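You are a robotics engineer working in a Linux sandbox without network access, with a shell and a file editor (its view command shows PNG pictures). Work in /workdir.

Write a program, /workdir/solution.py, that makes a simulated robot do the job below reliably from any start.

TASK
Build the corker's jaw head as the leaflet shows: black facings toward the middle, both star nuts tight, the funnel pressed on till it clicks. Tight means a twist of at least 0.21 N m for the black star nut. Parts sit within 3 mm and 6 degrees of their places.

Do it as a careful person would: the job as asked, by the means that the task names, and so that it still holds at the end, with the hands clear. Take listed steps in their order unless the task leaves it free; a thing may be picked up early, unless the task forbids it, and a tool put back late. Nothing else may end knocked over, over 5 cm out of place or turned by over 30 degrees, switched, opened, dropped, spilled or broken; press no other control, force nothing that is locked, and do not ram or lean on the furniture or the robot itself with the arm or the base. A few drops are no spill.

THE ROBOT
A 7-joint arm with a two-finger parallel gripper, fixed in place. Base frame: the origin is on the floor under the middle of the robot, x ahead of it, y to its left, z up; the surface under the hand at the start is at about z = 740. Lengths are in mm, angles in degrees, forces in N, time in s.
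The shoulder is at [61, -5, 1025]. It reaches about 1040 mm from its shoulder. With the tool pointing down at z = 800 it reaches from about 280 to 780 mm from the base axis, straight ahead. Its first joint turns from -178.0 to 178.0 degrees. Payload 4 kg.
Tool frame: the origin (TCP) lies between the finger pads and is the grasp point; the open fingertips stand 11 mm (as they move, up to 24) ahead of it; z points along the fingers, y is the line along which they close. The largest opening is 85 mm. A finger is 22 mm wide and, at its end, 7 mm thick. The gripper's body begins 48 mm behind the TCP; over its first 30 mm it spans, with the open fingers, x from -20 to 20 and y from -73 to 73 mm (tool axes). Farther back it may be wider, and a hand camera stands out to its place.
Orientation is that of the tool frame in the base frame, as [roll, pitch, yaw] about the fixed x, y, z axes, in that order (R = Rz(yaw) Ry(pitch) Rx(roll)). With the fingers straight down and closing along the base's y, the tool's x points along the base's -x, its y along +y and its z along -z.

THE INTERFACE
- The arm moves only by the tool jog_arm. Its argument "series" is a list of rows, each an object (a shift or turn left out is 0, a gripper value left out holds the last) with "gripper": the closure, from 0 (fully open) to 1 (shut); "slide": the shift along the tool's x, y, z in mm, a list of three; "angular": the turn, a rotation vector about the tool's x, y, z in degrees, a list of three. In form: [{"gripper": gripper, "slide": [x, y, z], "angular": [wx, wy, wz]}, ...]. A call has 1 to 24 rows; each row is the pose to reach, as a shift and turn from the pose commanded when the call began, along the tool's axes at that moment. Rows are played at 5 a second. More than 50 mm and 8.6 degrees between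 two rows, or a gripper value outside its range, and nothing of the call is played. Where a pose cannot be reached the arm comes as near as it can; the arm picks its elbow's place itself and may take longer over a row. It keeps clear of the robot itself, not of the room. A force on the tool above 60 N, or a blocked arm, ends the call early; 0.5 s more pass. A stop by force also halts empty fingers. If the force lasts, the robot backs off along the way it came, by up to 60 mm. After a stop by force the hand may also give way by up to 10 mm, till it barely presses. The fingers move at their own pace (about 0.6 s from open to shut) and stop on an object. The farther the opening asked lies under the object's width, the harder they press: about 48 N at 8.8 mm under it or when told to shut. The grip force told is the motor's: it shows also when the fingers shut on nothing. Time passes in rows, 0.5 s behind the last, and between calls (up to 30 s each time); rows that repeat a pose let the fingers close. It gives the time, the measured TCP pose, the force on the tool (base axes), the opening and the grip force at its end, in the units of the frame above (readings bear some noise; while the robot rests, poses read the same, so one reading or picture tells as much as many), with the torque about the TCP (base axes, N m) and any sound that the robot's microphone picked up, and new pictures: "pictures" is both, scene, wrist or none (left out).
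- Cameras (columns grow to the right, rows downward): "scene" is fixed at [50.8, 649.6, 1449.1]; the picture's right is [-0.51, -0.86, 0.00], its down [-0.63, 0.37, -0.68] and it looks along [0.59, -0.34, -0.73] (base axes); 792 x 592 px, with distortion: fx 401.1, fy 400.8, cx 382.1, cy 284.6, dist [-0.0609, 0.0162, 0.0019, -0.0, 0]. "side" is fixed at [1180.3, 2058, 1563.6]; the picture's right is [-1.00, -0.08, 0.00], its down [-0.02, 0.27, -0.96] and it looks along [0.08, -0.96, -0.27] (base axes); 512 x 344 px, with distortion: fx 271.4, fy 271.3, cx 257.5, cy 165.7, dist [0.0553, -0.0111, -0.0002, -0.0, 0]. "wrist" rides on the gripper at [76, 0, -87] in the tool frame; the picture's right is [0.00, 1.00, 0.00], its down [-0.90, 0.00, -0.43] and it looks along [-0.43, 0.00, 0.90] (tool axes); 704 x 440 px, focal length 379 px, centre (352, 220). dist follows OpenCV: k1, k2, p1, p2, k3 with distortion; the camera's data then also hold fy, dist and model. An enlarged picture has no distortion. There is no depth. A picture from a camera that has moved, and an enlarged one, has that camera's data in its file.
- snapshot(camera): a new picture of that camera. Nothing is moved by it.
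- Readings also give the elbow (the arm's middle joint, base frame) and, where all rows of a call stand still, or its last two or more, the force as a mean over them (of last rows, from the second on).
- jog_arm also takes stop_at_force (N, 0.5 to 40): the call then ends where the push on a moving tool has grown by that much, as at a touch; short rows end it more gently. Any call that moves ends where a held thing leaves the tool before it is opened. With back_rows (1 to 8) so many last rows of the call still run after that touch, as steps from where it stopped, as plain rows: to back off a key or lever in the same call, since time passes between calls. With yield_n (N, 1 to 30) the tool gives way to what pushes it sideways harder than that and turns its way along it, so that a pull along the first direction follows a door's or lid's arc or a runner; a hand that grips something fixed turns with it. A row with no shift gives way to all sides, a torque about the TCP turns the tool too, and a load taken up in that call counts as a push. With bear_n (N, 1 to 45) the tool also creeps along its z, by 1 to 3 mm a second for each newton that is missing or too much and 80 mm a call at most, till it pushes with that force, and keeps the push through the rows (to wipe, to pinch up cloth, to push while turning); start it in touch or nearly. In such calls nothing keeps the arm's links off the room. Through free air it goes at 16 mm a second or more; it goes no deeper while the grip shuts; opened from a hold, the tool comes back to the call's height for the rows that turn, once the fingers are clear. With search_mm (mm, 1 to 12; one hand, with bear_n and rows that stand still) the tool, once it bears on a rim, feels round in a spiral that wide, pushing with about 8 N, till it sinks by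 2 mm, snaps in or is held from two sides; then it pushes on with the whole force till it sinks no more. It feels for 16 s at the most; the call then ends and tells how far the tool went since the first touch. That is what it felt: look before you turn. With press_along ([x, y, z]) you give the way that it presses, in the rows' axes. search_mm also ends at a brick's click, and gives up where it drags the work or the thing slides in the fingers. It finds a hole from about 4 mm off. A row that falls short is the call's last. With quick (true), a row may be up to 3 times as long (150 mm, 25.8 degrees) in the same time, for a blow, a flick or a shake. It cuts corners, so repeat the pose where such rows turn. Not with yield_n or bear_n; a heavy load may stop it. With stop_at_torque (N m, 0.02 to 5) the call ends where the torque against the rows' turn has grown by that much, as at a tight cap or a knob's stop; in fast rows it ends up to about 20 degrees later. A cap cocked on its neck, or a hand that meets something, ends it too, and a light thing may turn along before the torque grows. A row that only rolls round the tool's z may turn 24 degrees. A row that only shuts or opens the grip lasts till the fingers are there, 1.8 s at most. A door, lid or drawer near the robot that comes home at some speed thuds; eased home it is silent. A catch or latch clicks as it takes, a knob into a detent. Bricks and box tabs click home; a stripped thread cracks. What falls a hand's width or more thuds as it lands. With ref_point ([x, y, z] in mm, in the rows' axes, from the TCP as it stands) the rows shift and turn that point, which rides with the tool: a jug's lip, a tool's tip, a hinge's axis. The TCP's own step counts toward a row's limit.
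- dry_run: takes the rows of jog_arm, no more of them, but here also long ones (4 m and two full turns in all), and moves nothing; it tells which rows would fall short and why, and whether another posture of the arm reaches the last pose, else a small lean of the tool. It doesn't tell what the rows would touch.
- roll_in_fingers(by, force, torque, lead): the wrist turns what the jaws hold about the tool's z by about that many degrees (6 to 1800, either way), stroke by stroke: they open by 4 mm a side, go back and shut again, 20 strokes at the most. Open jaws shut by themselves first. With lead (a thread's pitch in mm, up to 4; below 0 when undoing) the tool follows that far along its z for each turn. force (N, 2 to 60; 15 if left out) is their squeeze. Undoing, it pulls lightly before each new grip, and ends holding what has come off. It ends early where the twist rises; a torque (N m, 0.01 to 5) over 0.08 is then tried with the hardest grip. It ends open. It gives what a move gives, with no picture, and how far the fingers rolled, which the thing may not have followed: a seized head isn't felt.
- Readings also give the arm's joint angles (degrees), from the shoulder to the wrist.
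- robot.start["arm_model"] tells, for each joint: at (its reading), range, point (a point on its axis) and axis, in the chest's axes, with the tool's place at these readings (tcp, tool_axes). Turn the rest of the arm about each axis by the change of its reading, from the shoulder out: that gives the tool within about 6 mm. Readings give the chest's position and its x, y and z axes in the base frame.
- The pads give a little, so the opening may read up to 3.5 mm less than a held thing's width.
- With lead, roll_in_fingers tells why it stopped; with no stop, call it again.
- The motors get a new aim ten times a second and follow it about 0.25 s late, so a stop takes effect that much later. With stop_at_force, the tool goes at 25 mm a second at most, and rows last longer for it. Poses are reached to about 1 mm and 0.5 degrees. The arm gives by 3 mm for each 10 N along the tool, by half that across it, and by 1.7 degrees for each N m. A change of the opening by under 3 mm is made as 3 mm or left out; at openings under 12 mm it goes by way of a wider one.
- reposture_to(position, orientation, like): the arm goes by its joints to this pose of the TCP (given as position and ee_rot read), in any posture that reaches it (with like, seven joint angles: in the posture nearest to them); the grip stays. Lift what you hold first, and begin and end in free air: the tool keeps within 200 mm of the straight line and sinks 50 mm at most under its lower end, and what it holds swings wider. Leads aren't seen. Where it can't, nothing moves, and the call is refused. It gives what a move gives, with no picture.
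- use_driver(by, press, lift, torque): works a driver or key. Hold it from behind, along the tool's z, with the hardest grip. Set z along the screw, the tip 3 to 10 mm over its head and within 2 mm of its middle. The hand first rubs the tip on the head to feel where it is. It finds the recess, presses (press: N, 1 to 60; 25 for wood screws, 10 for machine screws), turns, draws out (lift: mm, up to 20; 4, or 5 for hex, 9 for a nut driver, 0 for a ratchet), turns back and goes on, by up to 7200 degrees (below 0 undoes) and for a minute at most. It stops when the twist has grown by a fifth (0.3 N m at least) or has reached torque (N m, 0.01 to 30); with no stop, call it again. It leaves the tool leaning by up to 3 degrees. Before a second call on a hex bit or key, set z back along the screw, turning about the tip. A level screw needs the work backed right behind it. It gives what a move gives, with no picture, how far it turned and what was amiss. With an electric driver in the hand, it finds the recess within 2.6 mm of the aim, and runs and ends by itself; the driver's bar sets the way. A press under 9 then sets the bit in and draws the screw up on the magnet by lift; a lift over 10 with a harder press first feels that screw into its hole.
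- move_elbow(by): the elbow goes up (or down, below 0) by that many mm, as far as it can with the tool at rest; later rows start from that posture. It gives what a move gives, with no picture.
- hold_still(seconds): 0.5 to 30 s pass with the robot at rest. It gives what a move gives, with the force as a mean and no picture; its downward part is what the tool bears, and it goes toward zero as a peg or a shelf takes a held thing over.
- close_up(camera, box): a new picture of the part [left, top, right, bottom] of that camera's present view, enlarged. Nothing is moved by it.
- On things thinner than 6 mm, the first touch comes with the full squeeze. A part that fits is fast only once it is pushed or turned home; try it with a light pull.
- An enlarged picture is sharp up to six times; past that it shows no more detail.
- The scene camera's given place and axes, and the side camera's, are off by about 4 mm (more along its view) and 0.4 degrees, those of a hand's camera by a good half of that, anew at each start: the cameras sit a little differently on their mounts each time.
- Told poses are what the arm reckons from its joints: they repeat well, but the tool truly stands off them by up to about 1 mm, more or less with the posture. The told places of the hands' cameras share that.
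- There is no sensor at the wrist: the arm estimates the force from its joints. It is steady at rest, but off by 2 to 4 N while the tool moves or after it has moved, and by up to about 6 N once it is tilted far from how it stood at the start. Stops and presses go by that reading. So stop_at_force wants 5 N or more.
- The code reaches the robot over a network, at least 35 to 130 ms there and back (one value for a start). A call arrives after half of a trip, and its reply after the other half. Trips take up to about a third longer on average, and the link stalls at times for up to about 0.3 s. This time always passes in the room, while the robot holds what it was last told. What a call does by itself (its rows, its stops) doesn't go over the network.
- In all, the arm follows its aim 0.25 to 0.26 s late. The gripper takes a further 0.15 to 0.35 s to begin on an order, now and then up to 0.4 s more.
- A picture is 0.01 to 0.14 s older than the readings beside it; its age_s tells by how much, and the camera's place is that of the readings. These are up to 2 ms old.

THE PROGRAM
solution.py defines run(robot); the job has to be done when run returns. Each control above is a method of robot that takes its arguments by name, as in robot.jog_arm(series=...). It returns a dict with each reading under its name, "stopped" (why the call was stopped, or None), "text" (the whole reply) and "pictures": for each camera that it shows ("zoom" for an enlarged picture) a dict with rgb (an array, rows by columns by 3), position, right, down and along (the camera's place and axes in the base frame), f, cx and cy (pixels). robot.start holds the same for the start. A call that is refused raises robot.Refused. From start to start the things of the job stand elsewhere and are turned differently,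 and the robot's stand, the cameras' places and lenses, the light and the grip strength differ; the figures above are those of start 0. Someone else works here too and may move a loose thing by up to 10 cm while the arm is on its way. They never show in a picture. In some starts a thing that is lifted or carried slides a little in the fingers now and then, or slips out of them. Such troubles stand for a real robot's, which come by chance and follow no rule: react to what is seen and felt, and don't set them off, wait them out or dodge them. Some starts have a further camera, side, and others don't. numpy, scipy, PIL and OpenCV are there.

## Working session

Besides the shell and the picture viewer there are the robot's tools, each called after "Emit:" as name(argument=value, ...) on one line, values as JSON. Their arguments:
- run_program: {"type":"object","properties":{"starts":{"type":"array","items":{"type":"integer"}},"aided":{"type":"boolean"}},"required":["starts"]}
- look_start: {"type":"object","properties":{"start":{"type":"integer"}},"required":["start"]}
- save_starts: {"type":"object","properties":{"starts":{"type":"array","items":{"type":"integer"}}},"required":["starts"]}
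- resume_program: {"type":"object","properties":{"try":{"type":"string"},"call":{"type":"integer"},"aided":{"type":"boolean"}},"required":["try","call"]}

Start 0 reads:
time: 0.0
position: [525.7, -138.2, 1022.9]
ee_rot: [180.0, 0.0, -180.0]
force: [0.0, 0.0, 0.0]
ft_torque: [0.0, 0.0, 0.0]
width: 85.3
gripper_force: 0.1
joint angles: [9.4, 28.7, 42.9, 79.2, -19.4, 79.5, -146.6]
elbow: [264.0, 27.0, 1391.9]
chest position: [-0.0, -0.1, 1024.9]
chest axes: [[1.0, -0.0004, 0.0], [0.0004, 1.0, 0.0], [0.0, 0.0, 1.0]]
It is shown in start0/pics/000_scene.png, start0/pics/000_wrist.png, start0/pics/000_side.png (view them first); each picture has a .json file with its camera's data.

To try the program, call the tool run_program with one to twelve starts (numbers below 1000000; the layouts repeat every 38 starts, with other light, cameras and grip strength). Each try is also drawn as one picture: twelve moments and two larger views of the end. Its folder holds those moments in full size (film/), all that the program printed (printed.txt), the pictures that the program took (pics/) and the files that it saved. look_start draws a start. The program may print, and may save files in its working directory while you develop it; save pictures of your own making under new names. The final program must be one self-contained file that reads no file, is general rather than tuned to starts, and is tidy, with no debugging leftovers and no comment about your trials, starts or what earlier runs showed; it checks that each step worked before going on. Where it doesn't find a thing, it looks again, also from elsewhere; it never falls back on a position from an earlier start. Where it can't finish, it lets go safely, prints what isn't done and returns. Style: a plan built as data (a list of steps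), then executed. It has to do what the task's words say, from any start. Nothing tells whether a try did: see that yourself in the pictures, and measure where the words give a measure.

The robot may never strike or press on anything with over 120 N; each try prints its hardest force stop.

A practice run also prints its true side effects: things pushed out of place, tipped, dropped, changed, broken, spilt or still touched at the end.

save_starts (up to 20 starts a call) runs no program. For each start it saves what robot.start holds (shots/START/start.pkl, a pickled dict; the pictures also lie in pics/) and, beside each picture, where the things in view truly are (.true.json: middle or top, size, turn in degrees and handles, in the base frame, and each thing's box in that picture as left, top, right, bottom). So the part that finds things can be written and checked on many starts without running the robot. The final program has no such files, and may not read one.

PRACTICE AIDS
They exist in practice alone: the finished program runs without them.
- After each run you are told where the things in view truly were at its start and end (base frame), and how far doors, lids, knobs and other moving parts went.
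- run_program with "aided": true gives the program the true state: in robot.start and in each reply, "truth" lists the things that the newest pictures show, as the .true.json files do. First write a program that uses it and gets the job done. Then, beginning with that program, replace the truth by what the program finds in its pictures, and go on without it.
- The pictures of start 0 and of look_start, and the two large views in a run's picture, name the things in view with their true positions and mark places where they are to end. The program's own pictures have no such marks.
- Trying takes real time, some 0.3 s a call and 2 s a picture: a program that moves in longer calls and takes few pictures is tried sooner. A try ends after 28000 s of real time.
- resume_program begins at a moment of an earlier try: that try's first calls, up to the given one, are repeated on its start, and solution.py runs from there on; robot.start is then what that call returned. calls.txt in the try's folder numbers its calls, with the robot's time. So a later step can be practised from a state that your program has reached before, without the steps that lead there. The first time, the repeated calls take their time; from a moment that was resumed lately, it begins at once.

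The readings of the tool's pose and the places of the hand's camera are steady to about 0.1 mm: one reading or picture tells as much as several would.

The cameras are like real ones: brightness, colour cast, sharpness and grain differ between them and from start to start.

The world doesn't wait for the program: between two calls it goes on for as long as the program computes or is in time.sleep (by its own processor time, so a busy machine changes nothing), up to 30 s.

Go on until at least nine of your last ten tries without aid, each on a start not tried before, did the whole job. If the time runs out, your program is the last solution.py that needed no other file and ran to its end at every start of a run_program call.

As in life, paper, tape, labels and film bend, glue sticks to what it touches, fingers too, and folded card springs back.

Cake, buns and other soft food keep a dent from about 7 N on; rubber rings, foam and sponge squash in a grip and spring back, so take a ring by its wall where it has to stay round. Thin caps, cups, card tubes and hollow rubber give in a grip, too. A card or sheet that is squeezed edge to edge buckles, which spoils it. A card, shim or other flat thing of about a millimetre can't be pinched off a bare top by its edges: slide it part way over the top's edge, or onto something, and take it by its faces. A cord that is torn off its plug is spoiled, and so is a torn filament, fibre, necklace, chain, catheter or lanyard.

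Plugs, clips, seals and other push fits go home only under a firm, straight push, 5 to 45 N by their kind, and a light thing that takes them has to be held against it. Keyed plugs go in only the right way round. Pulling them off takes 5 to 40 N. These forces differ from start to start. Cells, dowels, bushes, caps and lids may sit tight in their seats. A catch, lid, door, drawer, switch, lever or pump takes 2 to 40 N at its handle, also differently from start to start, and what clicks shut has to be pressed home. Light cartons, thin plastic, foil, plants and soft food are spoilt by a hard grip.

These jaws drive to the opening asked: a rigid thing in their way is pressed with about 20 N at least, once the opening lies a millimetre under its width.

```bash
cd /workdir; ls -laR . | head -50; cat start0/pics/*.json; nproc; free -g; python3 -c "import numpy,scipy,cv2,PIL;print(numpy.__version__,scipy.__version__,cv2.__version__,PIL.__version__)"
```

```text
.:
total 16
drwxr-xr-x  4 agent agent 4096 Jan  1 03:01 .
drwxr-xr-x 22 root  root  4096 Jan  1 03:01 ..
drwxr-xr-x  2 agent agent 4096 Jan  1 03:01 pics
drwxr-xr-x  3 agent agent 4096 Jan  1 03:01 start0

./pics:
total 8
drwxr-xr-x 2 agent agent 4096 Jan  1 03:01 .
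drwxr-xr-x 4 agent agent 4096 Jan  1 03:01 ..

./start0:
total 12
drwxr-xr-x 3 agent agent 4096 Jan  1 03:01 .
drwxr-xr-x 4 agent agent 4096 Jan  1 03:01 ..
drwxr-xr-x 2 agent agent 4096 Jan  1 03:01 pics

./start0/pics:
total 1280
drwxr-xr-x 2 agent agent   4096 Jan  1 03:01 .
drwxr-xr-x 3 agent agent   4096 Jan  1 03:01 ..
-rw-r--r-- 1 agent agent    270 Jan  1  1970 000_scene.json
-rw-r--r-- 1 agent agent 571936 Jan  1  1970 000_scene.png
-rw-r--r-- 1 agent agent    276 Jan  1  1970 000_side.json
-rw-r--r-- 1 agent agent 283511 Jan  1  1970 000_side.png
-rw-r--r-- 1 agent agent    192 Jan  1  1970 000_wrist.json
-rw-r--r-- 1 agent agent 429866 Jan  1  1970 000_wrist.png
{"position": [50.8, 649.6, 1449.1], "right": [-0.506, -0.8625, 0.0], "down": [-0.6311, 0.3702, -0.6817], "along": [0.588, -0.3449, -0.7317], "f": 401.1, "cx": 382.1, "cy": 284.6, "fy": 400.8, "dist": [-0.0609, 0.0162, 0.0019, -0.0, 0], "model": "radial", "age_s": 0.093}{"position": [1180.3, 2058.0, 1563.6], "right": [-0.9967, -0.0806, 0.0], "down": [-0.0218, 0.2699, -0.9627], "along": [0.0776, -0.9595, -0.2707], "f": 271.4, "cx": 257.5, "cy": 165.7, "fy": 271.3, "dist": [0.0553, -0.0111, -0.0002, -0.0, 0], "model": "radial", "age_s": 0.072}{"position": [449.2, -138.3, 1109.1], "right": [-0.001, 1.0, -0.001], "down": [0.903, 0.0014, 0.4296], "along": [0.4296, -0.0005, -0.903], "f": 378.9, "cx": 352.0, "cy": 220.0, "age_s": 0.015}2
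               total        used        free      shared  buff/cache   available
Mem:               3           0           3           0           0           3
Swap:              0           0           0
2.3.5 1.16.1 4.12.0 12.3.0
```

View /workdir/start0/pics/000_scene.png

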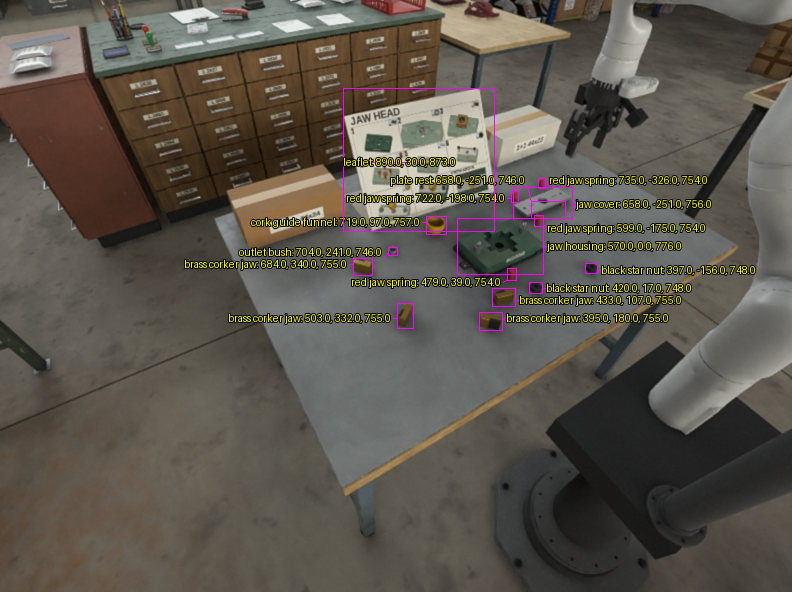

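View /workdir/start0/pics/000_wrist.png

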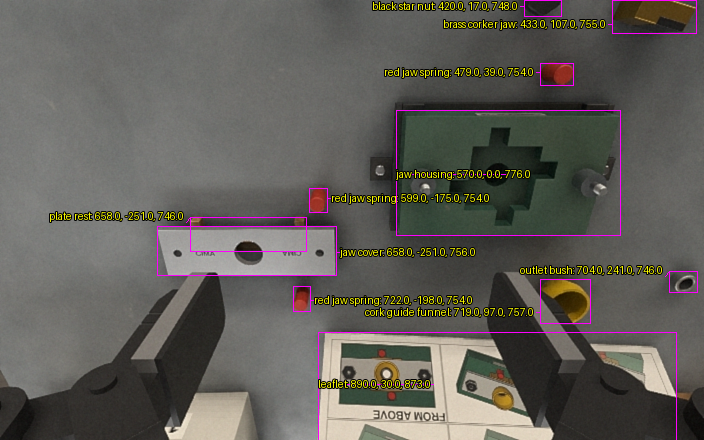

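View /workdir/start0/pics/000_side.png

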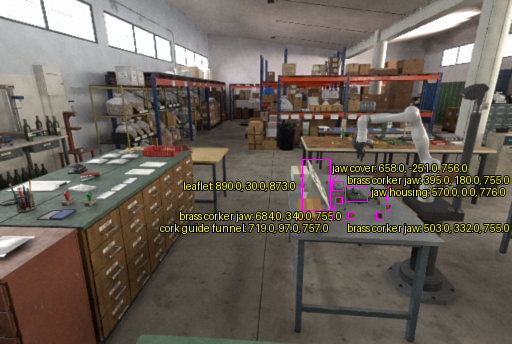

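Emit:
save_starts(starts=[0,1,2,3,4,5,6,7,8,9,10,11,12,13,14,15,16,17,18,19])

```text
shots/0: start.pkl, pics/000_scene.true.json, pics/000_wrist.true.json, pics/000_side.true.json
shots/1: start.pkl, pics/000_scene.true.json, pics/000_wrist.true.json, pics/000_side.true.json
shots/2: start.pkl, pics/000_scene.true.json, pics/000_wrist.true.json, pics/000_side.true.json
shots/3: start.pkl, pics/000_scene.true.json, pics/000_wrist.true.json, pics/000_side.true.json
shots/4: start.pkl, pics/000_scene.true.json, pics/000_wrist.true.json, pics/000_side.true.json
shots/5: start.pkl, pics/000_scene.true.json, pics/000_wrist.true.json, pics/000_side.true.json
shots/6: start.pkl, pics/000_scene.true.json, pics/000_wrist.true.json, pics/000_side.true.json
shots/7: start.pkl, pics/000_scene.true.json, pics/000_wrist.true.json, pics/000_side.true.json
shots/8: start.pkl, pics/000_scene.true.json, pics/000_wrist.true.json, pics/000_side.true.json
shots/9: start.pkl, pics/000_scene.true.json, pics/000_wrist.true.json, pics/000_side.true.json
shots/10: start.pkl, pics/000_scene.true.json, pics/000_wrist.true.json, pics/000_side.true.json
shots/11: start.pkl, pics/000_scene.true.json, pics/000_wrist.true.json, pics/000_side.true.json
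shots/12: start.pkl, pics/000_scene.true.json, pics/000_wrist.true.json, pics/000_side.true.json
shots/13: start.pkl, pics/000_scene.true.json, pics/000_wrist.true.json, pics/000_side.true.json
shots/14: start.pkl, pics/000_scene.true.json, pics/000_wrist.true.json, pics/000_side.true.json
shots/15: start.pkl, pics/000_scene.true.json, pics/000_wrist.true.json, pics/000_side.true.json
shots/16: start.pkl, pics/000_scene.true.json, pics/000_wrist.true.json, pics/000_side.true.json
shots/17: start.pkl, pics/000_scene.true.json, pics/000_wrist.true.json, pics/000_side.true.json
shots/18: start.pkl, pics/000_scene.true.json, pics/000_wrist.true.json, pics/000_side.true.json
shots/19: start.pkl, pics/000_scene.true.json, pics/000_wrist.true.json, pics/000_side.true.json
```

```bash
cd /workdir; ls -R shots | head -40; cat shots/0/pics/*scene.true.json; python3 -c "
import pickle
d=pickle.load(open('shots/0/start.pkl','rb'))
for k,v in d.items():
    if k=='pictures':
        for c,p in v.items(): print(c,{a:(b if a!='rgb' else b.shape) for a,b in p.items()})
    else: print(k,repr(v))
"
```

```text
shots:
0
1
10
11
12
13
14
15
16
17
18
19
2
3
4
5
6
7
8
9

shots/0:
pics
start.pkl

shots/0/pics:
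000_scene.json
000_scene.png
000_scene.true.json
000_side.json
000_side.png
000_side.true.json
000_wrist.json
000_wrist.png
000_wrist.true.json

shots/1:
pics
start.pkl
{"time_s": 0.0, "things": [{"name": "outlet bush", "centre": [704.0, 241.0, 746.0], "size": [23.0, 23.0, 12.0], "yaw": 126.0, "tilt": 0, "foot_top_z": [740.0, 752.0], "box": [388, 247, 397, 255]}, {"name": "brass corker jaw", "centre": [503.0, 332.0, 755.0], "size": [44.0, 18.0, 30.0], "yaw": 124.0, "tilt": 0, "foot_top_z": [740.0, 770.0], "box": [397, 303, 413, 328]}, {"name": "red jaw spring", "centre": [735.0, -326.0, 754.0], "size": [16.0, 16.0, 28.0], "yaw": 149.0, "tilt": 0, "foot_top_z": [740.0, 768.0], "box": [538, 178, 545, 188]}, {"name": "brass corker jaw", "centre": [395.0, 180.0, 755.0], "size": [44.0, 18.0, 30.0], "yaw": -136.0, "tilt": 0, "foot_top_z": [740.0, 770.0], "box": [479, 312, 502, 330]}, {"name": "red jaw spring", "centre": [722.0, -198.0, 754.0], "size": [16.0, 16.0, 28.0], "yaw": 32.0, "tilt": 0, "foot_top_z": [740.0, 768.0], "box": [511, 191, 518, 202]}, {"name": "brass corker jaw", "centre": [433.0, 107.0, 755.0], "size": [44.0, 18.0, 30.0], "yaw": 76.0, "tilt": 0, "foot_top_z": [740.0, 770.0], "box": [492, 288, 515, 306]}, {"name": "red jaw spring", "centre": [599.0, -175.0, 754.0], "size": [16.0, 16.0, 28.0], "yaw": -77.0, "tilt": 0, "foot_top_z": [740.0, 768.0], "box": [534, 215, 543, 226]}, {"name": "brass corker jaw", "centre": [684.0, 340.0, 755.0], "size": [44.0, 18.0, 30.0], "yaw": 39.0, "tilt": 0, "foot_top_z": [740.0, 770.0], "box": [353, 258, 372, 275]}, {"name": "red jaw spring", "centre": [479.0, 39.0, 754.0], "size": [16.0, 16.0, 28.0], "yaw": 42.0, "tilt": 0, "foot_top_z": [740.0, 768.0], "box": [507, 268, 516, 280]}, {"name": "jaw cover", "centre": [658.0, -251.0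, 756.0], "size": [184.0, 56.0, 8.0], "yaw": -90.0, "tilt": 0, "foot_top_z": [752.0, 760.0], "box": [513, 187, 572, 218]}, {"name": "black star nut", "centre": [420.0, 17.0, 748.0], "size": [30.0, 30.0, 16.0], "yaw": 64.0, "tilt": 0, "foot_top_z": [740.0, 756.0], "box": [529, 282, 542, 293]}, {"name": "black star nut", "centre": [397.0, -156.0, 748.0], "size": [30.0, 30.0, 16.0], "yaw": -119.0, "tilt": 0, "foot_top_z": [740.0, 756.0], "box": [585, 263, 597, 273]}, {"name": "cork guide funnel", "centre": [719.0, 97.0, 757.0], "size": [50.0, 50.0, 34.0], "yaw": -28.0, "tilt": 0, "foot_top_z": [740.0, 774.0], "box": [426, 216, 446, 234]}, {"name": "jaw housing", "centre": [570.0, 0.0, 776.0], "size": [186.0, 116.0, 62.0], "yaw": -90.0, "tilt": 0, "foot_top_z": [745.0, 807.0], "box": [457, 218, 543, 274]}, {"name": "plate rest", "centre": [658.0, -251.0, 746.0], "size": [120.0, 68.0, 12.0], "yaw": -90.0, "tilt": 0, "foot_top_z": [740.0, 752.0], "box": [531, 201, 565, 218]}, {"name": "leaflet", "centre": [890.0, 30.0, 873.0], "size": [420.0, 193.0, 265.0], "yaw": -93.0, "tilt": 0, "foot_top_z": [740.0, 1005.0], "box": [343, 88, 494, 231]}]}stopped None
text 'time: 0.0\nposition: [525.7, -138.2, 1022.9]\nee_rot: [180.0, 0.0, -180.0]\nforce: [0.0, 0.0, 0.0]\nft_torque: [0.0, 0.0, 0.0]\nwidth: 85.3\ngripper_force: 0.1\njoint angles: [9.4, 28.7, 42.9, 79.2, -19.4, 79.5, -146.6]\nelbow: [264.0, 27.0, 1391.9]\nchest position: [-0.0, -0.1, 1024.9]\nchest axes: [[1.0, -0.0004, 0.0], [0.0004, 1.0, 0.0], [0.0, 0.0, 1.0]]'
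time 0.0
position [525.7, -138.2, 1022.9]
ee_rot [180.0, 0.0, -180.0]
force [0.0, 0.0, 0.0]
ft_torque [0.0, 0.0, 0.0]
width 85.3
gripper_force 0.1
joint angles [9.4, 28.7, 42.9, 79.2, -19.4, 79.5, -146.6]
elbow [264.0, 27.0, 1391.9]
chest position [-0.0, -0.1, 1024.9]
chest axes [[1.0, -0.0004, 0.0], [0.0004, 1.0, 0.0], [0.0, 0.0, 1.0]]
scene {'position': array([  50.8,  649.6, 1449.1]), 'right': array([-0.506 , -0.8625,  0.    ]), 'down': array([-0.6311,  0.3702, -0.6817]), 'along': array([ 0.588 , -0.3449, -0.7317]), 'f': 401.1, 'cx': 382.1, 'cy': 284.6, 'fy': 400.8, 'dist': array([-0.0609,  0.0162,  0.0019, -0.    ,  0.    ]), 'model': 'radial', 'age_s': 0.093, 'rgb': (592, 792, 3)}
wrist {'position': array([ 449.2, -138.3, 1109.1]), 'right': array([-0.001,  1.   , -0.001]), 'down': array([0.903 , 0.0014, 0.4296]), 'along': array([ 4.296e-01, -5.000e-04, -9.030e-01]), 'f': 378.9, 'cx': 352.0, 'cy': 220.0, 'age_s': 0.015, 'rgb': (440, 704, 3)}
side {'position': array([1180.3, 2058. , 1563.6]), 'right': array([-0.9967, -0.0806,  0.    ]), 'down': array([-0.0218,  0.2699, -0.9627]), 'along': array([ 0.0776, -0.9595, -0.2707]), 'f': 271.4, 'cx': 257.5, 'cy': 165.7, 'fy': 271.3, 'dist': array([ 0.0553, -0.0111, -0.0002, -0.    ,  0.    ]), 'model': 'radial', 'age_s': 0.072, 'rgb': (344, 512, 3)}
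arm_model {'at': [9.39, 28.72, 42.88, 79.22, -19.43, 79.5, -146.56], 'range': [[-175.0, 175.0], [-126.0, 126.0], [-175.0, 175.0], [2.0, 145.0], [-175.0, 175.0], [-117.0, 117.0], [-175.0, 175.0]], 'point': [[60.0, 0.0, -128.4], [60.9, -5.3, 0.0], [161.7, 4.9, 184.5], [264.4, 26.6, 366.9], [438.4, -81.1, 326.9], [525.4, -138.3, 307.6], [525.6, -138.2, 140.2]], 'axis': [[0.0, 0.0, 1.0], [-0.1631, 0.9866, 0.0], [-0.4741, -0.0784, -0.877], [0.4692, 0.8203, -0.327], [-0.8205, 0.5419, 0.182], [0.5511, 0.8345, 0.0], [-0.0002, 0.0001, 1.0]], 'slides': [False, False, False, False, False, False, False], 'tcp': [525.6, -138.2, -1.9], 'tool_axes': [[-1.0, 0.0, -0.0002], [0.0, 1.0, -0.0001], [0.0002, -0.0001, -1.0]]}
```

```bash
cd /workdir; cat > solution.py <<'EOF'
import numpy as np
def run(robot):
    r = robot.close_up(camera="scene", box=[335, 80, 505, 240])
    r = robot.close_up(camera="scene", box=[335, 85, 425, 165])
    r = robot.close_up(camera="scene", box=[410, 85, 500, 165])
    r = robot.close_up(camera="scene", box=[345, 150, 435, 235])
    r = robot.close_up(camera="scene", box=[415, 145, 505, 225])
    r = robot.close_up(camera="wrist", box=[370, 80, 640, 250])
    print(r['text'])
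    print({k:(v if k!='rgb' else v.shape) for k,v in r['pictures']['zoom'].items()})
    # move over y and tilt to look at the leaflet
    rows=[dict(slide=[0,160*i/4,-40*i/4]) for i in range(1,5)]
    r = robot.jog_arm(series=rows, pictures="wrist")
    rows=[dict(angular=[0,-40*i/5,0]) for i in range(1,6)]
    r = robot.jog_arm(series=rows, pictures="both")
    print(r['text'])
    for b in ([100,0,360,220],[340,0,600,220],[100,200,360,420],[340,200,600,420]):
        robot.close_up(camera="wrist", box=b)
EOF
python3 - <<'EOF'
import json,glob
for s in range(20):
    seen={}
    for c in ('scene','wrist'):
        t=json.load(open(f'/workdir/shots/{s}/pics/000_{c}.true.json'))
        for th in t['things']:
            seen[(th['name'],tuple(th['centre']))]=th
    print('---',s)
    for k in sorted(seen):
        th=seen[k]; print('  ',th['name'],th['centre'],th['size'],th['yaw'],th['tilt'],th['foot_top_z'])
    if s>3: break
EOF
```

```text
--- 0
   black star nut [397.0, -156.0, 748.0] [30.0, 30.0, 16.0] -119.0 0 [740.0, 756.0]
   black star nut [420.0, 17.0, 748.0] [30.0, 30.0, 16.0] 64.0 0 [740.0, 756.0]
   brass corker jaw [395.0, 180.0, 755.0] [44.0, 18.0, 30.0] -136.0 0 [740.0, 770.0]
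   brass corker jaw [433.0, 107.0, 755.0] [44.0, 18.0, 30.0] 76.0 0 [740.0, 770.0]
   brass corker jaw [503.0, 332.0, 755.0] [44.0, 18.0, 30.0] 124.0 0 [740.0, 770.0]
   brass corker jaw [684.0, 340.0, 755.0] [44.0, 18.0, 30.0] 39.0 0 [740.0, 770.0]
   cork guide funnel [719.0, 97.0, 757.0] [50.0, 50.0, 34.0] -28.0 0 [740.0, 774.0]
   jaw cover [658.0, -251.0, 756.0] [184.0, 56.0, 8.0] -90.0 0 [752.0, 760.0]
   jaw housing [570.0, 0.0, 776.0] [186.0, 116.0, 62.0] -90.0 0 [745.0, 807.0]
   leaflet [890.0, 30.0, 873.0] [420.0, 193.0, 265.0] -93.0 0 [740.0, 1005.0]
   outlet bush [704.0, 241.0, 746.0] [23.0, 23.0, 12.0] 126.0 0 [740.0, 752.0]
   plate rest [658.0, -251.0, 746.0] [120.0, 68.0, 12.0] -90.0 0 [740.0, 752.0]
   red jaw spring [479.0, 39.0, 754.0] [16.0, 16.0, 28.0] 42.0 0 [740.0, 768.0]
   red jaw spring [599.0, -175.0, 754.0] [16.0, 16.0, 28.0] -77.0 0 [740.0, 768.0]
   red jaw spring [722.0, -198.0, 754.0] [16.0, 16.0, 28.0] 32.0 0 [740.0, 768.0]
   red jaw spring [735.0, -326.0, 754.0] [16.0, 16.0, 28.0] 149.0 0 [740.0, 768.0]
--- 1
   black star nut [563.0, -229.0, 748.0] [30.0, 30.0, 16.0] -110.0 0 [740.0, 756.0]
   black star nut [685.0, -251.0, 748.0] [30.0, 30.0, 16.0] 93.0 0 [740.0, 756.0]
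   brass corker jaw [519.0, 180.0, 755.0] [44.0, 18.0, 30.0] 106.0 0 [740.0, 770.0]
   brass corker jaw [616.0, 285.0, 755.0] [44.0, 18.0, 30.0] 34.0 0 [740.0, 770.0]
   brass corker jaw [693.0, 292.0, 755.0] [44.0, 18.0, 30.0] -58.0 0 [740.0, 770.0]
   brass corker jaw [824.0, 240.0, 755.0] [44.0, 18.0, 30.0] 44.0 0 [740.0, 770.0]
   cork guide funnel [757.0, 59.0, 757.0] [50.0, 50.0, 34.0] 152.0 0 [740.0, 774.0]
   jaw cover [738.0, -117.0, 756.0] [184.0, 56.0, 8.0] -80.0 0 [752.0, 760.0]
   jaw housing [620.0, 100.0, 776.0] [186.0, 116.0, 62.0] -90.0 0 [745.0, 807.0]
   outlet bush [754.0, 163.0, 746.0] [23.0, 23.0, 12.0] -85.0 0 [740.0, 752.0]
   plate rest [738.0, -117.0, 746.0] [120.0, 68.0, 12.0] -80.0 0 [740.0, 752.0]
   red jaw spring [432.0, 96.0, 754.0] [16.0, 16.0, 28.0] 118.0 0 [740.0, 768.0]
   red jaw spring [473.0, 117.0, 754.0] [16.0, 16.0, 28.0] 170.0 0 [740.0, 768.0]
   red jaw spring [513.0, -68.0, 754.0] [16.0, 16.0, 28.0] 61.0 0 [740.0, 768.0]
   red jaw spring [650.0, -201.0, 754.0] [16.0, 16.0, 28.0] 28.0 0 [740.0, 768.0]
--- 2
   black star nut [695.0, -160.0, 748.0] [30.0, 30.0, 16.0] -52.0 0 [740.0, 756.0]
   black star nut [746.0, -13.0, 748.0] [30.0, 30.0, 16.0] -155.0 0 [740.0, 756.0]
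   brass corker jaw [570.0, 305.0, 755.0] [44.0, 18.0, 30.0] 159.0 0 [740.0, 770.0]
   brass corker jaw [634.0, 224.0, 755.0] [44.0, 18.0, 30.0] 171.0 0 [740.0, 770.0]
   brass corker jaw [734.0, 58.0, 755.0] [44.0, 18.0, 30.0] -120.0 0 [740.0, 770.0]
   brass corker jaw [768.0, 180.0, 755.0] [44.0, 18.0, 30.0] 124.0 0 [740.0, 770.0]
   cork guide funnel [477.0, 362.0, 757.0] [50.0, 50.0, 34.0] 25.0 0 [740.0, 774.0]
   jaw cover [591.0, -175.0, 756.0] [184.0, 56.0, 8.0] -108.0 0 [752.0, 760.0]
   jaw housing [620.0, 50.0, 776.0] [186.0, 116.0, 62.0] -90.0 0 [745.0, 807.0]
   outlet bush [699.0, 350.0, 746.0] [23.0, 23.0, 12.0] 33.0 0 [740.0, 752.0]
   red jaw spring [681.0, -259.0, 754.0] [16.0, 16.0, 28.0] -80.0 0 [740.0, 768.0]
   red jaw spring [715.0, -62.0, 754.0] [16.0, 16.0, 28.0] -60.0 0 [740.0, 768.0]
   red jaw spring [751.0, -306.0, 754.0] [16.0, 16.0, 28.0] -169.0 0 [740.0, 768.0]
   red jaw spring [809.0, 54.0, 754.0] [16.0, 16.0, 28.0] 147.0 0 [740.0, 768.0]
--- 3
   black star nut [699.0, -311.0, 748.0] [30.0, 30.0, 16.0] -29.0 0 [740.0, 756.0]
   black star nut [729.0, 118.0, 748.0] [30.0, 30.0, 16.0] 123.0 0 [740.0, 756.0]
   brass corker jaw [417.0, 267.0, 755.0] [44.0, 18.0, 30.0] 172.0 0 [740.0, 770.0]
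   brass corker jaw [594.0, 568.0, 755.0] [44.0, 18.0, 30.0] -150.0 0 [740.0, 770.0]
   brass corker jaw [820.0, 116.0, 755.0] [44.0, 18.0, 30.0] -126.0 0 [740.0, 770.0]
   brass corker jaw [821.0, 486.0, 755.0] [44.0, 18.0, 30.0] -173.0 0 [740.0, 770.0]
   cork guide funnel [567.0, 451.0, 757.0] [50.0, 50.0, 34.0] 45.0 0 [740.0, 774.0]
   jaw cover [650.0, -106.0, 756.0] [184.0, 56.0, 8.0] -57.0 0 [752.0, 760.0]
   outlet bush [494.0, 157.0, 746.0] [23.0, 23.0, 12.0] 128.0 0 [740.0, 752.0]
   red jaw spring [480.0, -68.0, 754.0] [16.0, 16.0, 28.0] -35.0 0 [740.0, 768.0]
   red jaw spring [516.0, 276.0, 754.0] [16.0, 16.0, 28.0] -119.0 0 [740.0, 768.0]
   red jaw spring [682.0, 23.0, 754.0] [16.0, 16.0, 28.0] -109.0 0 [740.0, 768.0]
   red jaw spring [790.0, -24.0, 754.0] [16.0, 16.0, 28.0] 102.0 0 [740.0, 768.0]
--- 4
   black star nut [550.0, -187.0, 748.0] [30.0, 30.0, 16.0] -115.0 0 [740.0, 756.0]
   brass corker jaw [379.0, 230.0, 755.0] [44.0, 18.0, 30.0] 101.0 0 [740.0, 770.0]
   brass corker jaw [391.0, 66.0, 755.0] [44.0, 18.0, 30.0] 116.0 0 [740.0, 770.0]
   brass corker jaw [402.0, -41.0, 755.0] [44.0, 18.0, 30.0] 17.0 0 [740.0, 770.0]
   brass corker jaw [560.0, 223.0, 755.0] [44.0, 18.0, 30.0] 8.0 0 [740.0, 770.0]
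   cork guide funnel [653.0, 191.0, 757.0] [50.0, 50.0, 34.0] 103.0 0 [740.0, 774.0]
   jaw cover [669.0, -253.0, 756.0] [184.0, 56.0, 8.0] -79.0 0 [752.0, 760.0]
   jaw housing [570.0, 0.0, 776.0] [186.0, 116.0, 62.0] -90.0 0 [745.0, 807.0]
   outlet bush [472.0, 123.0, 746.0] [23.0, 23.0, 12.0] 127.0 0 [740.0, 752.0]
   red jaw spring [463.0, -91.0, 754.0] [16.0, 16.0, 28.0] -152.0 0 [740.0, 768.0]
   red jaw spring [542.0, -262.0, 754.0] [16.0, 16.0, 28.0] -107.0 0 [740.0, 768.0]
   red jaw spring [578.0, -326.0, 754.0] [16.0, 16.0, 28.0] -27.0 0 [740.0, 768.0]
```

Emit:
run_program(starts=[0])

```text
start 0: the program ran to its end; ended at 7 s after 12 calls; force stops 0; side effects: none; picture: runs/002_start0/film.png
truly, at the start (base frame, mm): outlet bush middle [704.0, 241.0, 746.0], turned 126.0 degrees; brass corker jaw middle [503.0, 332.0, 755.0], turned 124.0 degrees; red jaw spring middle [735.0, -326.0, 754.0], turned 149.0 degrees; brass corker jaw middle [395.0, 180.0, 755.0], turned -136.0 degrees; red jaw spring middle [722.0, -198.0, 754.0], turned 32.0 degrees; brass corker jaw middle [433.0, 107.0, 755.0], turned 76.0 degrees; red jaw spring middle [599.0, -175.0, 754.0], turned -77.0 degrees; brass corker jaw middle [684.0, 340.0, 755.0], turned 39.0 degrees; red jaw spring middle [479.0, 39.0, 754.0], turned 42.0 degrees; jaw cover middle [658.0, -251.0, 756.0], turned -90.0 degrees; black star nut middle [420.0, 17.0, 748.0], turned 64.0 degrees; black star nut middle [397.0, -156.0, 748.0], turned -119.0 degrees; cork guide funnel middle [719.0, 97.0, 757.0], turned -28.0 degrees; jaw housing middle [570.0, 0.0, 776.0], turned -90.0 degrees; plate rest middle [658.0, -251.0, 746.0], turned -90.0 degrees; leaflet middle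 [890.0, 30.0, 873.0], turned -93.0 degrees
truly, at the end (base frame, mm): outlet bush middle [704.0, 241.0, 746.0], turned 126.0 degrees; brass corker jaw middle [503.0, 332.0, 755.0], turned 124.0 degrees; red jaw spring middle [735.0, -326.0, 754.0], turned 149.0 degrees; brass corker jaw middle [395.0, 180.0, 755.0], turned -136.0 degrees; red jaw spring middle [722.0, -198.0, 754.0], turned 32.0 degrees; brass corker jaw middle [433.0, 107.0, 755.0], turned 76.0 degrees; red jaw spring middle [599.0, -175.0, 754.0], turned -77.0 degrees; brass corker jaw middle [684.0, 340.0, 755.0], turned 39.0 degrees; red jaw spring middle [479.0, 39.0, 754.0], turned 42.0 degrees; jaw cover middle [658.0, -251.0, 756.0], turned -90.0 degrees; black star nut middle [420.0, 17.0, 748.0], turned 64.0 degrees; black star nut middle [397.0, -156.0, 748.0], turned -119.0 degrees; cork guide funnel middle [719.0, 97.0, 757.0], turned -28.0 degrees; jaw housing middle [570.0, 0.0, 776.0], turned -90.0 degrees; leaflet middle [890.0, 30.0, 873.0], turned -93.0 degrees; plate rest middle [658.0, -251.0, 746.0], turned -90.0 degrees
2.59 times; it has an f, cx and cy of its own
{'position': array([ 449.3, -138.1, 1109.1]), 'right': array([-0.0013,  1.    , -0.001 ]), 'down': array([0.903 , 0.0017, 0.4295]), 'along': array([ 4.295e-01, -4.000e-04, -9.030e-01]), 'f': 980.7, 'cx': -44.0, 'cy': 362.4, 'age_s': 0.038, 'rgb': (440, 704, 3)}
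time: 5.9
position: [525.5, 20.8, 1062.9]
ee_rot: [-179.9, 40.0, -179.9]
force: [0.2, 2.9, -1.1]
ft_torque: [0.05, -0.01, -0.35]
width: 85.3
gripper_force: 0.2
joint angles: [115.0, 7.3, 120.9, 120.6, -21.4, 24.4, -159.6]
elbow: [48.9, 60.0, 1441.0]
joints allow a turn about the tool's z of: [60.0, -350.0]
chest position: [-0.0, -0.1, 1024.9]
chest axes: [[1.0, 0.0, 0.0], [0.0, 1.0, 0.0], [0.0, 0.0, 1.0]]
```

```bash
cd /workdir; ls -R runs/002_start0; cat runs/002_start0/calls.txt; cat runs/002_start0/printed.txt
```

```text
runs/002_start0:
calls.txt
film
film.png
pics
printed.txt
solution.py

runs/002_start0/film:
00_0s.png
01_0s.png
02_0s.png
03_6s.png
04_6s.png
05_6s.png
06_6s.png
07_6s.png
08_6s.png
09_7s.png
10_7s.png
11_7s.png

runs/002_start0/pics:
000_scene.json
000_scene.png
000_side.json
000_side.png
000_wrist.json
000_wrist.png
001_zoom.json
001_zoom.png
002_zoom.json
002_zoom.png
003_zoom.json
003_zoom.png
004_zoom.json
004_zoom.png
005_zoom.json
005_zoom.png
006_zoom.json
006_zoom.png
007_wrist.json
007_wrist.png
008_scene.json
008_scene.png
008_wrist.json
008_wrist.png
009_zoom.json
009_zoom.png
010_zoom.json
010_zoom.png
011_zoom.json
011_zoom.png
012_zoom.json
012_zoom.png
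1 0.1 s close_up
2 0.3 s close_up
3 0.4 s close_up
4 0.6 s close_up
5 0.7 s close_up
6 0.9 s close_up
7 3.1 s jog_arm
8 5.9 s jog_arm
9 6.1 s close_up
10 6.2 s close_up
11 6.4 s close_up
12 6.5 s close_up
2.59 times; it has an f, cx and cy of its own
{'position': array([ 449.3, -138.1, 1109.1]), 'right': array([-0.0013,  1.    , -0.001 ]), 'down': array([0.903 , 0.0017, 0.4295]), 'along': array([ 4.295e-01, -4.000e-04, -9.030e-01]), 'f': 980.7, 'cx': -44.0, 'cy': 362.4, 'age_s': 0.038, 'rgb': (440, 704, 3)}
time: 5.9
position: [525.5, 20.8, 1062.9]
ee_rot: [-179.9, 40.0, -179.9]
force: [0.2, 2.9, -1.1]
ft_torque: [0.05, -0.01, -0.35]
width: 85.3
gripper_force: 0.2
joint angles: [115.0, 7.3, 120.9, 120.6, -21.4, 24.4, -159.6]
elbow: [48.9, 60.0, 1441.0]
joints allow a turn about the tool's z of: [60.0, -350.0]
chest position: [-0.0, -0.1, 1024.9]
chest axes: [[1.0, 0.0, 0.0], [0.0, 1.0, 0.0], [0.0, 0.0, 1.0]]
```

View /workdir/runs/002_start0/film.png

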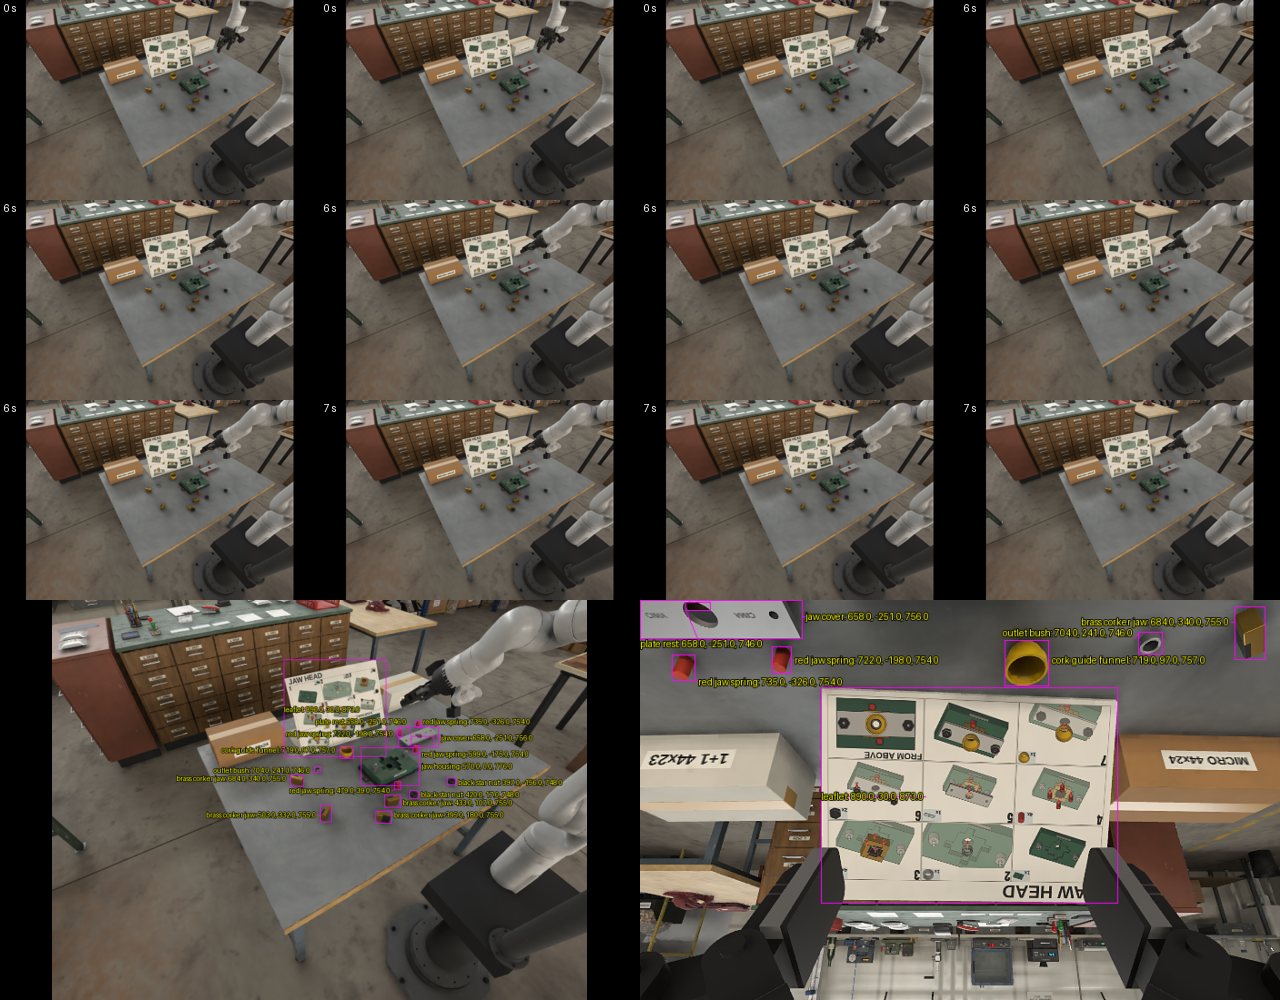

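```bash
cd /workdir; cat > solution.py <<'EOF'
import numpy as np
def run(robot):
    rows=[dict(slide=[0,160*i/4,-40*i/4]) for i in range(1,5)]
    r = robot.jog_arm(series=rows)
    rows=[dict(angular=[0,-40*i/5,0]) for i in range(1,6)]
    r = robot.jog_arm(series=rows, pictures="wrist")
    for y in (95,170,235):
        for x in (195,300,410):
            robot.close_up(camera="wrist", box=[x,y,x+128,y+80])
EOF
```

```text
(no output)
```

Emit:
run_program(starts=[0])

```text
start 0: the program ran to its end; ended at 7 s after 11 calls; force stops 0; side effects: none; picture: runs/003_start0/film.png
truly, at the start (base frame, mm): outlet bush middle [704.0, 241.0, 746.0], turned 126.0 degrees; brass corker jaw middle [503.0, 332.0, 755.0], turned 124.0 degrees; red jaw spring middle [735.0, -326.0, 754.0], turned 149.0 degrees; brass corker jaw middle [395.0, 180.0, 755.0], turned -136.0 degrees; red jaw spring middle [722.0, -198.0, 754.0], turned 32.0 degrees; brass corker jaw middle [433.0, 107.0, 755.0], turned 76.0 degrees; red jaw spring middle [599.0, -175.0, 754.0], turned -77.0 degrees; brass corker jaw middle [684.0, 340.0, 755.0], turned 39.0 degrees; red jaw spring middle [479.0, 39.0, 754.0], turned 42.0 degrees; jaw cover middle [658.0, -251.0, 756.0], turned -90.0 degrees; black star nut middle [420.0, 17.0, 748.0], turned 64.0 degrees; black star nut middle [397.0, -156.0, 748.0], turned -119.0 degrees; cork guide funnel middle [719.0, 97.0, 757.0], turned -28.0 degrees; jaw housing middle [570.0, 0.0, 776.0], turned -90.0 degrees; plate rest middle [658.0, -251.0, 746.0], turned -90.0 degrees; leaflet middle [890.0, 30.0, 873.0], turned -93.0 degrees
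truly, at the end (base frame, mm): outlet bush middle [704.0, 241.0, 746.0], turned 126.0 degrees; brass corker jaw middle [503.0, 332.0, 755.0], turned 124.0 degrees; red jaw spring middle [735.0, -326.0, 754.0], turned 149.0 degrees; brass corker jaw middle [395.0, 180.0, 755.0], turned -136.0 degrees; red jaw spring middle [722.0, -198.0, 754.0], turned 32.0 degrees; brass corker jaw middle [433.0, 107.0, 755.0], turned 76.0 degrees; red jaw spring middle [599.0, -175.0, 754.0], turned -77.0 degrees; brass corker jaw middle [684.0, 340.0, 755.0], turned 39.0 degrees; red jaw spring middle [479.0, 39.0, 754.0], turned 42.0 degrees; jaw cover middle [658.0, -251.0, 756.0], turned -90.0 degrees; black star nut middle [420.0, 17.0, 748.0], turned 64.0 degrees; black star nut middle [397.0, -156.0, 748.0], turned -119.0 degrees; cork guide funnel middle [719.0, 97.0, 757.0], turned -28.0 degrees; jaw housing middle [570.0, 0.0, 776.0], turned -90.0 degrees; leaflet middle [890.0, 30.0, 873.0], turned -93.0 degrees; plate rest middle [658.0, -251.0, 746.0], turned -90.0 degrees
```

```bash
cd /workdir; ls runs/003_start0/pics; python3 - <<'EOF'
from PIL import Image
import glob
fs=sorted(glob.glob('runs/003_start0/pics/*zoom.png'))
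ims=[Image.open(f).rotate(180) for f in fs][::-1]
for k in range(3):
    M=Image.new('RGB',(704*3,440))
    for i in range(3): M.paste(ims[3*k+i],(704*i,0))
    M.save(f'pics/leaf{k}.png')
EOF
```

```text
000_scene.json
000_scene.png
000_side.json
000_side.png
000_wrist.json
000_wrist.png
002_wrist.json
002_wrist.png
004_zoom.json
004_zoom.png
005_zoom.json
005_zoom.png
006_zoom.json
006_zoom.png
007_zoom.json
007_zoom.png
008_zoom.json
008_zoom.png
009_zoom.json
009_zoom.png
010_zoom.json
010_zoom.png
011_zoom.json
011_zoom.png
012_zoom.json
012_zoom.png
```

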